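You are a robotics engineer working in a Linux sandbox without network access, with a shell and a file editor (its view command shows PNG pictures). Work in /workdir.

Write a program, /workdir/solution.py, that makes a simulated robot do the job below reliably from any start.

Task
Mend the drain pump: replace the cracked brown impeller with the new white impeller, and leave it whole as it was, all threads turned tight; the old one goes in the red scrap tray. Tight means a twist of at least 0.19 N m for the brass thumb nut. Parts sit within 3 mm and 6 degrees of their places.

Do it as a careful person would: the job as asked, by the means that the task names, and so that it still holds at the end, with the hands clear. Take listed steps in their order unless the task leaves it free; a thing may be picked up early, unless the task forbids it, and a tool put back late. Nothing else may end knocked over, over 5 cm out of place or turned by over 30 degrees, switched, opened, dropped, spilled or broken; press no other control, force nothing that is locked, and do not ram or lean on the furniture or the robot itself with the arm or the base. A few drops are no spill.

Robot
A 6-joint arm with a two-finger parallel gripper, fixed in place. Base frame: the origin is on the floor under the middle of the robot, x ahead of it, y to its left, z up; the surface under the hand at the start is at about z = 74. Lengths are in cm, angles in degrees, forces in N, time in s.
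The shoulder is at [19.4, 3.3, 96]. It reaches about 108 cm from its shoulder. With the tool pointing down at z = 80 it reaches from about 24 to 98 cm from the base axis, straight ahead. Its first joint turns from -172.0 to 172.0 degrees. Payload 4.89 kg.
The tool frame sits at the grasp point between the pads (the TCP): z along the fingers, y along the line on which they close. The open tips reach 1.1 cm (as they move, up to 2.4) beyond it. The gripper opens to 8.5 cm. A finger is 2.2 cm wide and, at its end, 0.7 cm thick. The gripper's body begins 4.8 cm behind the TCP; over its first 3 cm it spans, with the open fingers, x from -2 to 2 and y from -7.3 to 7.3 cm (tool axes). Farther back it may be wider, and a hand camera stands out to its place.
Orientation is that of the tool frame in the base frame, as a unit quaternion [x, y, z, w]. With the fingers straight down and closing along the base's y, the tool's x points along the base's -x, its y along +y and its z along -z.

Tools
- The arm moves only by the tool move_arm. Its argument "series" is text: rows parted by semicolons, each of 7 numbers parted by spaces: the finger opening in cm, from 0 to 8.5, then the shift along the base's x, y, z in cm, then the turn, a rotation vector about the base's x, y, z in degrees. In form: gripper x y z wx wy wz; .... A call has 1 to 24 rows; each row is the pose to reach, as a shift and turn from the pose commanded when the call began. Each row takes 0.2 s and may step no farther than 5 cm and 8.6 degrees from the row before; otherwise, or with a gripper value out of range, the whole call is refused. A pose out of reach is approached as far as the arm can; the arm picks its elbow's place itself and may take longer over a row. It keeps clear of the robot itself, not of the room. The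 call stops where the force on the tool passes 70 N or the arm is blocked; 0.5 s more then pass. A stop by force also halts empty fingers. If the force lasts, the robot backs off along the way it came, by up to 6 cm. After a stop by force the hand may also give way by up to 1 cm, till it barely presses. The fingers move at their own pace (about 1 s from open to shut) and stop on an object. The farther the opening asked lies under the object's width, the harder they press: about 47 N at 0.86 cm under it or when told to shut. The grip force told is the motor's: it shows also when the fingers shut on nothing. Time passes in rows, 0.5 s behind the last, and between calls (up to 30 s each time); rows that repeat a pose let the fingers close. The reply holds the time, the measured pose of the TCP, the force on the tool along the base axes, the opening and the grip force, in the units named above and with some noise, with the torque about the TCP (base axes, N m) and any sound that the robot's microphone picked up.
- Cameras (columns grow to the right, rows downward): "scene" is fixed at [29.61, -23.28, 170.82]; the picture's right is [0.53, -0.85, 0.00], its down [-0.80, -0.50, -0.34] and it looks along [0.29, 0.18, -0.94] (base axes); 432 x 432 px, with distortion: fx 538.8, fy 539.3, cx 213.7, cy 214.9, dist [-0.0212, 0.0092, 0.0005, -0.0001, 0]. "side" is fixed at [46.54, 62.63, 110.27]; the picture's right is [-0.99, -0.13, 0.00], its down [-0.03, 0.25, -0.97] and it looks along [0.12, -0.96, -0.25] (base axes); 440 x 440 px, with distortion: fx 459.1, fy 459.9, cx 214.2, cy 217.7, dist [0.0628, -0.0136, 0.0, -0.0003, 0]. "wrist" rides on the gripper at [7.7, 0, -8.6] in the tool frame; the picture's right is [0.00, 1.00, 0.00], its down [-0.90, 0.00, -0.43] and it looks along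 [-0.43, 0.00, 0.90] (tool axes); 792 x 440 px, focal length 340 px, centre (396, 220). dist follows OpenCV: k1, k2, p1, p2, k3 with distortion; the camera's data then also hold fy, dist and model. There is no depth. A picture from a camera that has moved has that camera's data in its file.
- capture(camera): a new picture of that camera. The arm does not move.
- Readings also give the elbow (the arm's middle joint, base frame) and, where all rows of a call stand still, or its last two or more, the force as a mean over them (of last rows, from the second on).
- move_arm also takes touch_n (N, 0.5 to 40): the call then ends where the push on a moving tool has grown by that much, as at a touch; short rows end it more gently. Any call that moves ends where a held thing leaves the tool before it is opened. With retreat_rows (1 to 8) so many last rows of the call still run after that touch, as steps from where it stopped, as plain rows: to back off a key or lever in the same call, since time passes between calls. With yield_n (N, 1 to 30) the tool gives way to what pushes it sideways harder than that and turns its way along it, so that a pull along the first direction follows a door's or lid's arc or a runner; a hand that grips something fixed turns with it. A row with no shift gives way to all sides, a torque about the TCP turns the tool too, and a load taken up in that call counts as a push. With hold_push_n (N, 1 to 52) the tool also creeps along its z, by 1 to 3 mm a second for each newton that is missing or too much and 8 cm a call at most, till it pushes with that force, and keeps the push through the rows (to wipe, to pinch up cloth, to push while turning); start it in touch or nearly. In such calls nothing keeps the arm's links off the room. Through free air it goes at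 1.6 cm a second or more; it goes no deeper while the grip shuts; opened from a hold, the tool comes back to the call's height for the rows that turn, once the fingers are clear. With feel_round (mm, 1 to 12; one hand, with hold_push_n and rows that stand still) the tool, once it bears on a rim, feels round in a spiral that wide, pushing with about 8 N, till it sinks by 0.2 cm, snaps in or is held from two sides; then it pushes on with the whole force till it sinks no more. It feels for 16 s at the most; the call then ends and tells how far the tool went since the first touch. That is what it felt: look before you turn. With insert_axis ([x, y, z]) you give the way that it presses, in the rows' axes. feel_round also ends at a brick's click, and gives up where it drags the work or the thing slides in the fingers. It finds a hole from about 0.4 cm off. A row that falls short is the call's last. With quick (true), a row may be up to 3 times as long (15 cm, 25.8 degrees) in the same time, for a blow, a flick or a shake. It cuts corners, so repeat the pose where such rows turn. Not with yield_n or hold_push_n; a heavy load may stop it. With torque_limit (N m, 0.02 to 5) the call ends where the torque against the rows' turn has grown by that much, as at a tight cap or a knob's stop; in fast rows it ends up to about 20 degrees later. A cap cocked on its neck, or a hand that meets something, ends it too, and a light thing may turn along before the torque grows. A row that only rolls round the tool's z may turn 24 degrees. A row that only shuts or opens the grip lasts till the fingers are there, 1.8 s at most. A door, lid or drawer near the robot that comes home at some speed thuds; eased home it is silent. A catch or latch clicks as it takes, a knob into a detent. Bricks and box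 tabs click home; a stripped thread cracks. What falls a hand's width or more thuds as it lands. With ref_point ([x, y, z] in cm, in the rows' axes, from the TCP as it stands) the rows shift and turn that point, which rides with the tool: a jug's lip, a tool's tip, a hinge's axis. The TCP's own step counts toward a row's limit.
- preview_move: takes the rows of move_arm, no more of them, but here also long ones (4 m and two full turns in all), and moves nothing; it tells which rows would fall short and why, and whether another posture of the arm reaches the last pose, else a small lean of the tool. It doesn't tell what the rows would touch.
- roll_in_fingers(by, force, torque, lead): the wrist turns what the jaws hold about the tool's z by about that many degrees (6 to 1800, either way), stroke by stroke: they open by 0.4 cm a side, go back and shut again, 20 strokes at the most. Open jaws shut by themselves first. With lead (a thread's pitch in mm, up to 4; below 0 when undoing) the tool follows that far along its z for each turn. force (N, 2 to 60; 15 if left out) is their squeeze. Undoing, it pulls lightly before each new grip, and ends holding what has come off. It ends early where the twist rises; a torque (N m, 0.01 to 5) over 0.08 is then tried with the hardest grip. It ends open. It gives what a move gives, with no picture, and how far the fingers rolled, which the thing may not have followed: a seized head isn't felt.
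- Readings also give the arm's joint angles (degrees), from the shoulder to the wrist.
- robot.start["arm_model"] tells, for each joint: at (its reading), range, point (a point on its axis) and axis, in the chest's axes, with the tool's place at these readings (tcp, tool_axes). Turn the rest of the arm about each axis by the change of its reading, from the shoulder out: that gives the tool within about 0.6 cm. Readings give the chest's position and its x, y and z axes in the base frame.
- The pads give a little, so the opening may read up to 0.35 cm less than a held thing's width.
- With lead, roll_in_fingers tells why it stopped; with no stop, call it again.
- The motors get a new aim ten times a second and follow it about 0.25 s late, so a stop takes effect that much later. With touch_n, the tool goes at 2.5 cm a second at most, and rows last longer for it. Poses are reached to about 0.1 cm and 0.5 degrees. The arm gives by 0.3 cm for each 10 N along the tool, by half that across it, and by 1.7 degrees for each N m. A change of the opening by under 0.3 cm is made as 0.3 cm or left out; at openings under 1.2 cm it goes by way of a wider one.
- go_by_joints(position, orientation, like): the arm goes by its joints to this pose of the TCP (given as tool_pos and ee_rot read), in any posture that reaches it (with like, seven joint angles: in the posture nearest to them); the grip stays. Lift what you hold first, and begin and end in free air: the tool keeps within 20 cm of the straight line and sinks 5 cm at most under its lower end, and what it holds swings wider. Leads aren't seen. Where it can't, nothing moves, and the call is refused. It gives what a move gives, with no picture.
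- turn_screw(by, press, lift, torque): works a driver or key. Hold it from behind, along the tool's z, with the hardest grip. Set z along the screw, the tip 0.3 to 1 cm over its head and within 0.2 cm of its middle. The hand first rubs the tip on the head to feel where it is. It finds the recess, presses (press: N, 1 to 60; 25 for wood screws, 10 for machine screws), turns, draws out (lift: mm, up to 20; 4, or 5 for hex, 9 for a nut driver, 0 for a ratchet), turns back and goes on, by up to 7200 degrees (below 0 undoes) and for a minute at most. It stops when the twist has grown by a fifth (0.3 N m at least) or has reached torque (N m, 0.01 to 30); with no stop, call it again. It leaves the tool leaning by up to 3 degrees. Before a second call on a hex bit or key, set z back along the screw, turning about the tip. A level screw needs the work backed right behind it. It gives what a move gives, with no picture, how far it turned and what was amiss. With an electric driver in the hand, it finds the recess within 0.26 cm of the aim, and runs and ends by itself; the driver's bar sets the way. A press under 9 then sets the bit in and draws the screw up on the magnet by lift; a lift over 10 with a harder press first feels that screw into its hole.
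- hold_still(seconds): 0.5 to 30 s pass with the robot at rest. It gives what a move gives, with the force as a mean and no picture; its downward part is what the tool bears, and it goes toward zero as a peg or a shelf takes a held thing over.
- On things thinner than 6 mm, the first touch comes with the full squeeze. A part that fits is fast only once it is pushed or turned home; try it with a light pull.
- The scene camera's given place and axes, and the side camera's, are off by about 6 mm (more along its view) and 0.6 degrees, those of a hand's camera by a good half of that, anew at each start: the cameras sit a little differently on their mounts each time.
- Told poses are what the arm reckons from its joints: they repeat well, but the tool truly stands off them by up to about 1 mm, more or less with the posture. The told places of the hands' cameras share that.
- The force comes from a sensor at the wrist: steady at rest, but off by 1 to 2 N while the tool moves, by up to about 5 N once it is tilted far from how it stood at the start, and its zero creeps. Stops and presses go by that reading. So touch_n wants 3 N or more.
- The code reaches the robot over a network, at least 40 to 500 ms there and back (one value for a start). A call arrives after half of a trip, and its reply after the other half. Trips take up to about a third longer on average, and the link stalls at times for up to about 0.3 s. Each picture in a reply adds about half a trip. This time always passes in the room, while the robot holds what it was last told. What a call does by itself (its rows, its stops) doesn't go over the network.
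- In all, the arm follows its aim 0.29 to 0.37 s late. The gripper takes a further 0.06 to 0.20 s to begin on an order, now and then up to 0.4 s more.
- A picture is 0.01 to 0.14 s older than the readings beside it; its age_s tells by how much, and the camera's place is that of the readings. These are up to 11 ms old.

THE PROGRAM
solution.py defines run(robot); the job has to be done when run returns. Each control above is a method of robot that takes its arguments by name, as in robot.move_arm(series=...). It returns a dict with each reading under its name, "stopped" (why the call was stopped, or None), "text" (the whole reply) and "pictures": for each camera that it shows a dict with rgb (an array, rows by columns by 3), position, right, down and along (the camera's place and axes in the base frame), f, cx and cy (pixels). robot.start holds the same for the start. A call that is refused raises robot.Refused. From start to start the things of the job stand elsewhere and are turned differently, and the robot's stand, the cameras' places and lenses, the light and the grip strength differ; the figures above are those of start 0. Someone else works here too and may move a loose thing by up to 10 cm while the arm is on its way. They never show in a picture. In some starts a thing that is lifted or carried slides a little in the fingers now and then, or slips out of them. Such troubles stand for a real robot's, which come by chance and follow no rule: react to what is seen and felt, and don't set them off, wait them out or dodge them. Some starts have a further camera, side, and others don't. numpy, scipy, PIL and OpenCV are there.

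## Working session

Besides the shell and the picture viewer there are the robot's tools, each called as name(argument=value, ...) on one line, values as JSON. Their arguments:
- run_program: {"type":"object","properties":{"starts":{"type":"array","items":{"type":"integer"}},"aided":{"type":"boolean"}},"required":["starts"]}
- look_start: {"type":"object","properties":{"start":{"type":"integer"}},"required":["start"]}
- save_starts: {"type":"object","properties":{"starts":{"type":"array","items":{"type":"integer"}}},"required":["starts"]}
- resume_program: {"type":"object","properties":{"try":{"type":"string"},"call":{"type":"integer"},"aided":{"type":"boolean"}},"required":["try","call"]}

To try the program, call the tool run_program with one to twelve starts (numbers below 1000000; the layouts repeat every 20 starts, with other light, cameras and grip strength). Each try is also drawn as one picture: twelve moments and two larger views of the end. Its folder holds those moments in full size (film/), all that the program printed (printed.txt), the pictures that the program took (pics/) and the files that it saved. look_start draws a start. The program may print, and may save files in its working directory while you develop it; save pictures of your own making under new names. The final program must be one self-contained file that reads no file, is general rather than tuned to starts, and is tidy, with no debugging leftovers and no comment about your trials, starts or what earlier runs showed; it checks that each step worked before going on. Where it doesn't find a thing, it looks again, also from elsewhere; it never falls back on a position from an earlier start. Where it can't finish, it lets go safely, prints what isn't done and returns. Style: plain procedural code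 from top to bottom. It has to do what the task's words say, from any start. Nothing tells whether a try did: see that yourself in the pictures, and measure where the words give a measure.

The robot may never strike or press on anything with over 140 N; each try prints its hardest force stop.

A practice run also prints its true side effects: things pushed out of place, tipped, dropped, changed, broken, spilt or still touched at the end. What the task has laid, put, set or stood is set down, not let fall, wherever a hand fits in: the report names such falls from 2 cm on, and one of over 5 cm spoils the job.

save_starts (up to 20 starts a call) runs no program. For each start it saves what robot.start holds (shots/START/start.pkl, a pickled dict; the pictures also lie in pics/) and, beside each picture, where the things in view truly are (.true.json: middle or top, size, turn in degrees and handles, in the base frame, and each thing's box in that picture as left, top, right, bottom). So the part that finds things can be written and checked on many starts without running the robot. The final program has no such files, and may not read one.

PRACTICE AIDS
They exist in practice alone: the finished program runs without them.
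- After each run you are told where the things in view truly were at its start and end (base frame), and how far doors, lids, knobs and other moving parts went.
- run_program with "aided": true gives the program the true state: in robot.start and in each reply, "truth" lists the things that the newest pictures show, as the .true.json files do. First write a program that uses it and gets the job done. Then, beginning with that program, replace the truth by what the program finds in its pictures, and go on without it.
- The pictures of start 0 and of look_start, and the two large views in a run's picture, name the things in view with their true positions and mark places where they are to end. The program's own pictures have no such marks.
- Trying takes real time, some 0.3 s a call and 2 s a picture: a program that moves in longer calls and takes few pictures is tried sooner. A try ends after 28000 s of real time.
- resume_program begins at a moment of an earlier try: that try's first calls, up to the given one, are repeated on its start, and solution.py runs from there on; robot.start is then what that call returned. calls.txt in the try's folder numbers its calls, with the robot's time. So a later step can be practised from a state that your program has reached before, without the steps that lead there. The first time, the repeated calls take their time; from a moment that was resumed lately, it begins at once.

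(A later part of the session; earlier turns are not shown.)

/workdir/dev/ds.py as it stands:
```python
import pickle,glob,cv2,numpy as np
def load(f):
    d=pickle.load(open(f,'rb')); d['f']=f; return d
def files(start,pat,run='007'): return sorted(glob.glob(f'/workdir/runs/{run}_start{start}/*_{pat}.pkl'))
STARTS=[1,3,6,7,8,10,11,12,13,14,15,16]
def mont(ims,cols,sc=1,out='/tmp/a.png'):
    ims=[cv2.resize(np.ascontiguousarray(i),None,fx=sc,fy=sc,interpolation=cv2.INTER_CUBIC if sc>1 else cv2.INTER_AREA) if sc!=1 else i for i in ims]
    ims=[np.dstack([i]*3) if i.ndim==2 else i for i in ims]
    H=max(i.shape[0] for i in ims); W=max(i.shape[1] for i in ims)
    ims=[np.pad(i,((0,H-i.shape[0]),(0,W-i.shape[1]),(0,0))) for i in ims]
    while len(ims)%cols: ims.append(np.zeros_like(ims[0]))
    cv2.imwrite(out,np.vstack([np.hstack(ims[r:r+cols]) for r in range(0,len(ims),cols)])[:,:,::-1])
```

```bash
cd /workdir; ls runs/007_start1 | head -150; cat shots/0/*.true.json 2>/dev/null | head -50; ls shots/0 shots/0/pics
```

```text
001_c0.pkl
002_c0.pkl
003_cal.pkl
004_cal.pkl
005_cal.pkl
006_cal.pkl
007_cal.pkl
008_off.pkl
009_lift_nut.pkl
010_carried_nut.pkl
011_lowered_nut.pkl
012_set_nut.pkl
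013_left_nut.pkl
014_off.pkl
015_lift_nut.pkl
016_carried_nut.pkl
017_lowered_nut.pkl
018_set_nut.pkl
019_left_nut.pkl
020_off.pkl
021_lift_nut.pkl
022_carried_nut.pkl
023_lowered_nut.pkl
024_set_nut.pkl
025_left_nut.pkl
026_far_hous.pkl
027_near_hous.pkl
028_at_hous.pkl
029_grip_hous.pkl
030_lift_hous.pkl
031_carried_hous.pkl
032_lowered_hous.pkl
033_set_hous.pkl
034_left_hous.pkl
035_far_strai.pkl
036_near_strai.pkl
037_at_strai.pkl
038_grip_strai.pkl
039_lift_strai.pkl
040_carried_strai.pkl
041_lowered_strai.pkl
042_set_strai.pkl
043_left_strai.pkl
044_far_crack.pkl
045_near_crack.pkl
046_at_crack.pkl
047_grip_crack.pkl
048_lift_crack.pkl
049_carried_crack.pkl
050_lowered_crack.pkl
051_set_crack.pkl
052_left_crack.pkl
053_empty.pkl
054_far_white.pkl
055_near_white.pkl
056_at_white.pkl
057_grip_white.pkl
058_lift_white.pkl
059_carried_white.pkl
060_lowered_white.pkl
061_set_white.pkl
062_left_white.pkl
063_far_strai.pkl
064_near_strai.pkl
065_at_strai.pkl
066_grip_strai.pkl
067_lift_strai.pkl
068_carried_strai.pkl
069_lowered_strai.pkl
070_set_strai.pkl
071_left_strai.pkl
072_far_hous.pkl
073_near_hous.pkl
074_at_hous.pkl
075_grip_hous.pkl
076_lift_hous.pkl
077_carried_hous.pkl
078_lowered_hous.pkl
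079_set_hous.pkl
080_left_hous.pkl
081_far_nut.pkl
082_near_nut.pkl
083_at_nut.pkl
084_grip_nut.pkl
085_lift_nut.pkl
086_carried_nut.pkl
087_lowered_nut.pkl
088_started.pkl
089_tight.pkl
090_far_nut.pkl
091_near_nut.pkl
092_at_nut.pkl
093_grip_nut.pkl
094_lift_nut.pkl
095_carried_nut.pkl
096_lowered_nut.pkl
097_started.pkl
098_tight.pkl
099_far_nut.pkl
100_near_nut.pkl
101_far_nut.pkl
102_near_nut.pkl
103_at_nut.pkl
104_grip_nut.pkl
105_lift_nut.pkl
106_carried_nut.pkl
107_lowered_nut.pkl
108_started.pkl
109_tight.pkl
110_end.pkl
calls.txt
film
film.png
pics
printed.txt
solution.py
shots/0:
pics
start.pkl

shots/0/pics:
000_scene.json
000_scene.png
000_scene.true.json
000_side.json
000_side.png
000_side.true.json
000_wrist.json
000_wrist.png
000_wrist.true.json
```

```bash
cd /workdir/dev; cat > t1.py <<'E'
from ds import *
s=1
ims=[load(f)['pic']['rgb'] for f in files(s,'c0')[:1]+files(s,'cal')]
mont(ims,2)
d=load(files(s,'cal')[0])
print({k:v for k,v in d['pic'].items() if k!='rgb'}); print(d['r']); print(d['truth'])
E
python t1.py; python -c "import scipy,cv2,numpy,sys;print(scipy.__version__,cv2.__version__,numpy.__version__,sys.version)"
```

```text
{'position': array([ 60.72,  18.23, 101.62]), 'right': array([-0.7057,  0.7085,  0.0027]), 'down': array([0.6409, 0.6368, 0.4286]), 'along': array([ 0.3019,  0.3041, -0.9035]), 'f': 340.3, 'cx': 396.0, 'cy': 220.0, 'age_s': 0.033}
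{'stopped': None, 'text': "time: 7.5\ntool_pos: [66.15, 23.67, 93.0]\nee_rot: [-0.382, 0.924, 0.0, -0.002]\nforce: [0.3, 0.2, -0.2]\nmoment: [-0.01, 0.03, 0.02]\nfinger_gap: 8.51\ngripper_force: 0.1\njoint angles: [9.5, 25.2, 0.0, 90.8, 115.9, 90.0, -35.3]\nelbow: [23.8, 3.7, 134.4]\njoints allow a turn about the tool's z of: [210.0, -140.0]\nchest position: [0.0, -0.01, 96.0]\nchest axes: [[1.0, 0.0, -0.0001], [0.0, 1.0, 0.0], [0.0001, 0.0, 1.0]]", 'time': 7.5, 'tool_pos': [66.15, 23.67, 93.0], 'ee_rot': [-0.382, 0.924, 0.0, -0.002], 'force': [0.3, 0.2, -0.2], 'moment': [-0.01, 0.03, 0.02], 'finger_gap': 8.51, 'gripper_force': 0.1, 'joint angles': [9.5, 25.2, 0.0, 90.8, 115.9, 90.0, -35.3], 'elbow': [23.8, 3.7, 134.4], "joints allow a turn about the tool's z of": [210.0, -140.0], 'chest position': [0.0, -0.01, 96.0], 'chest axes': [[1.0, 0.0, -0.0001], [0.0, 1.0, 0.0], [0.0001, 0.0, 1.0]]}
[{'name': 'new white impeller', 'centre': [78.7, 23.7, 77.0], 'size': [4.0, 4.0, 6.1], 'yaw': -81.0, 'tilt': 0, 'foot_top_z': [74.0, 80.1]}, {'name': 'blue lint strainer', 'centre': [64.0, 21.6, 81.7], 'size': [5.3, 5.3, 3.4], 'yaw': -45.0, 'tilt': 0, 'foot_top_z': [80.0, 83.4]}, {'name': 'grey pump housing', 'centre': [63.6, 21.1, 83.4], 'size': [11.4, 13.5, 6.8], 'yaw': -45.0, 'tilt': 0, 'foot_top_z': [80.0, 86.8]}, {'name': 'brass thumb nut', 'centre': [67.6, 25.2, 84.8], 'size': [2.6, 2.6, 1.6], 'yaw': -45.0, 'tilt': 0, 'foot_top_z': [84.0, 85.6]}, {'name': 'brass thumb nut', 'centre': [59.2, 23.3, 84.8], 'size': [2.6, 2.6, 1.6], 'yaw': -45.0, 'tilt': 0, 'foot_top_z': [84.0, 85.6]}, {'name': 'brass thumb nut', 'centre': [65.7, 16.8, 84.8], 'size': [2.6, 2.6, 1.6], 'yaw': -45.0, 'tilt': 0, 'foot_top_z': [84.0, 85.6]}, {'name': 'cracked brown impeller', 'centre': [64.0, 21.6, 79.8],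 'size': [4.0, 4.0, 6.1], 'yaw': -45.0, 'tilt': 0, 'foot_top_z': [76.8, 82.9]}, {'name': 'scrap', 'top': [50.6, 46.3, 74.4], 'size': [12.4, 9.4], 'yaw': -45.0}, {'name': 'leaflet', 'centre': [82.5, 46.9, 87.3], 'size': [42.0, 19.3, 26.5], 'yaw': -48.0, 'tilt': 0, 'foot_top_z': [74.0, 100.5]}, {'name': 'wooden impeller stand', 'centre': [83.6, 7.6, 75.4], 'size': [13.5, 6.0, 2.8], 'yaw': -45.0, 'tilt': 0, 'foot_top_z': [74.0, 76.8]}, {'name': 'red scrap tray', 'centre': [50.6, 46.3, 75.7], 'size': [13.0, 10.0, 3.5], 'yaw': -45.0, 'tilt': 0, 'foot_top_z': [74.0, 77.5]}]
1.16.1 4.12.0 2.3.5 3.13.15 (main, Aug  5 2026, 12:25:43) [GCC 15.3.0]
```

View /tmp/a.png

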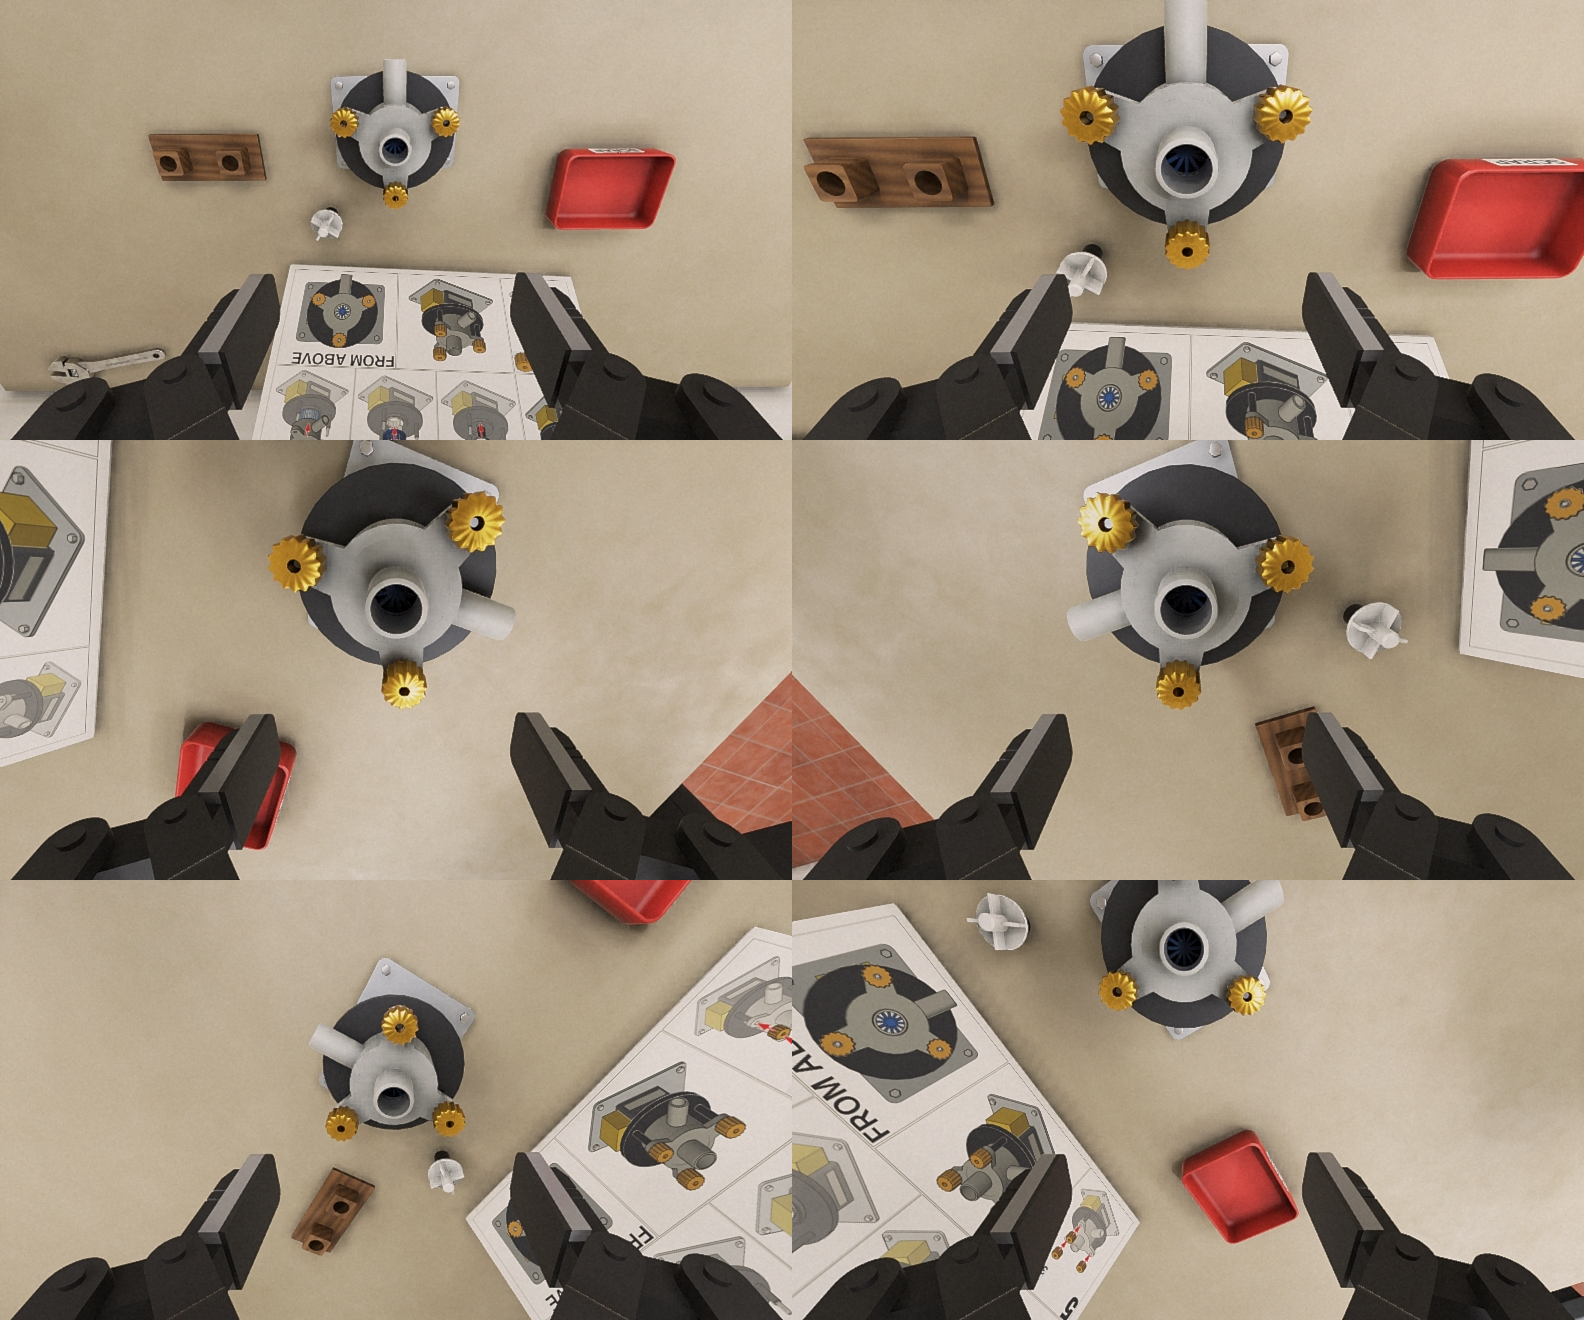

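```bash
cd /workdir/dev; cat > t1.py <<'E'
from ds import *
import sys
s=int(sys.argv[1])
ims=[]
for k in ['nut','hous','strai','white']:
    for t in ['far','near','at','grip','carried']:
        ims.append(load(files(s,t+'_'+k)[-1])['pic']['rgb'][40:440,236:556])
mont(ims,5)
E
python t1.py 1
```

```text
(no output)
```

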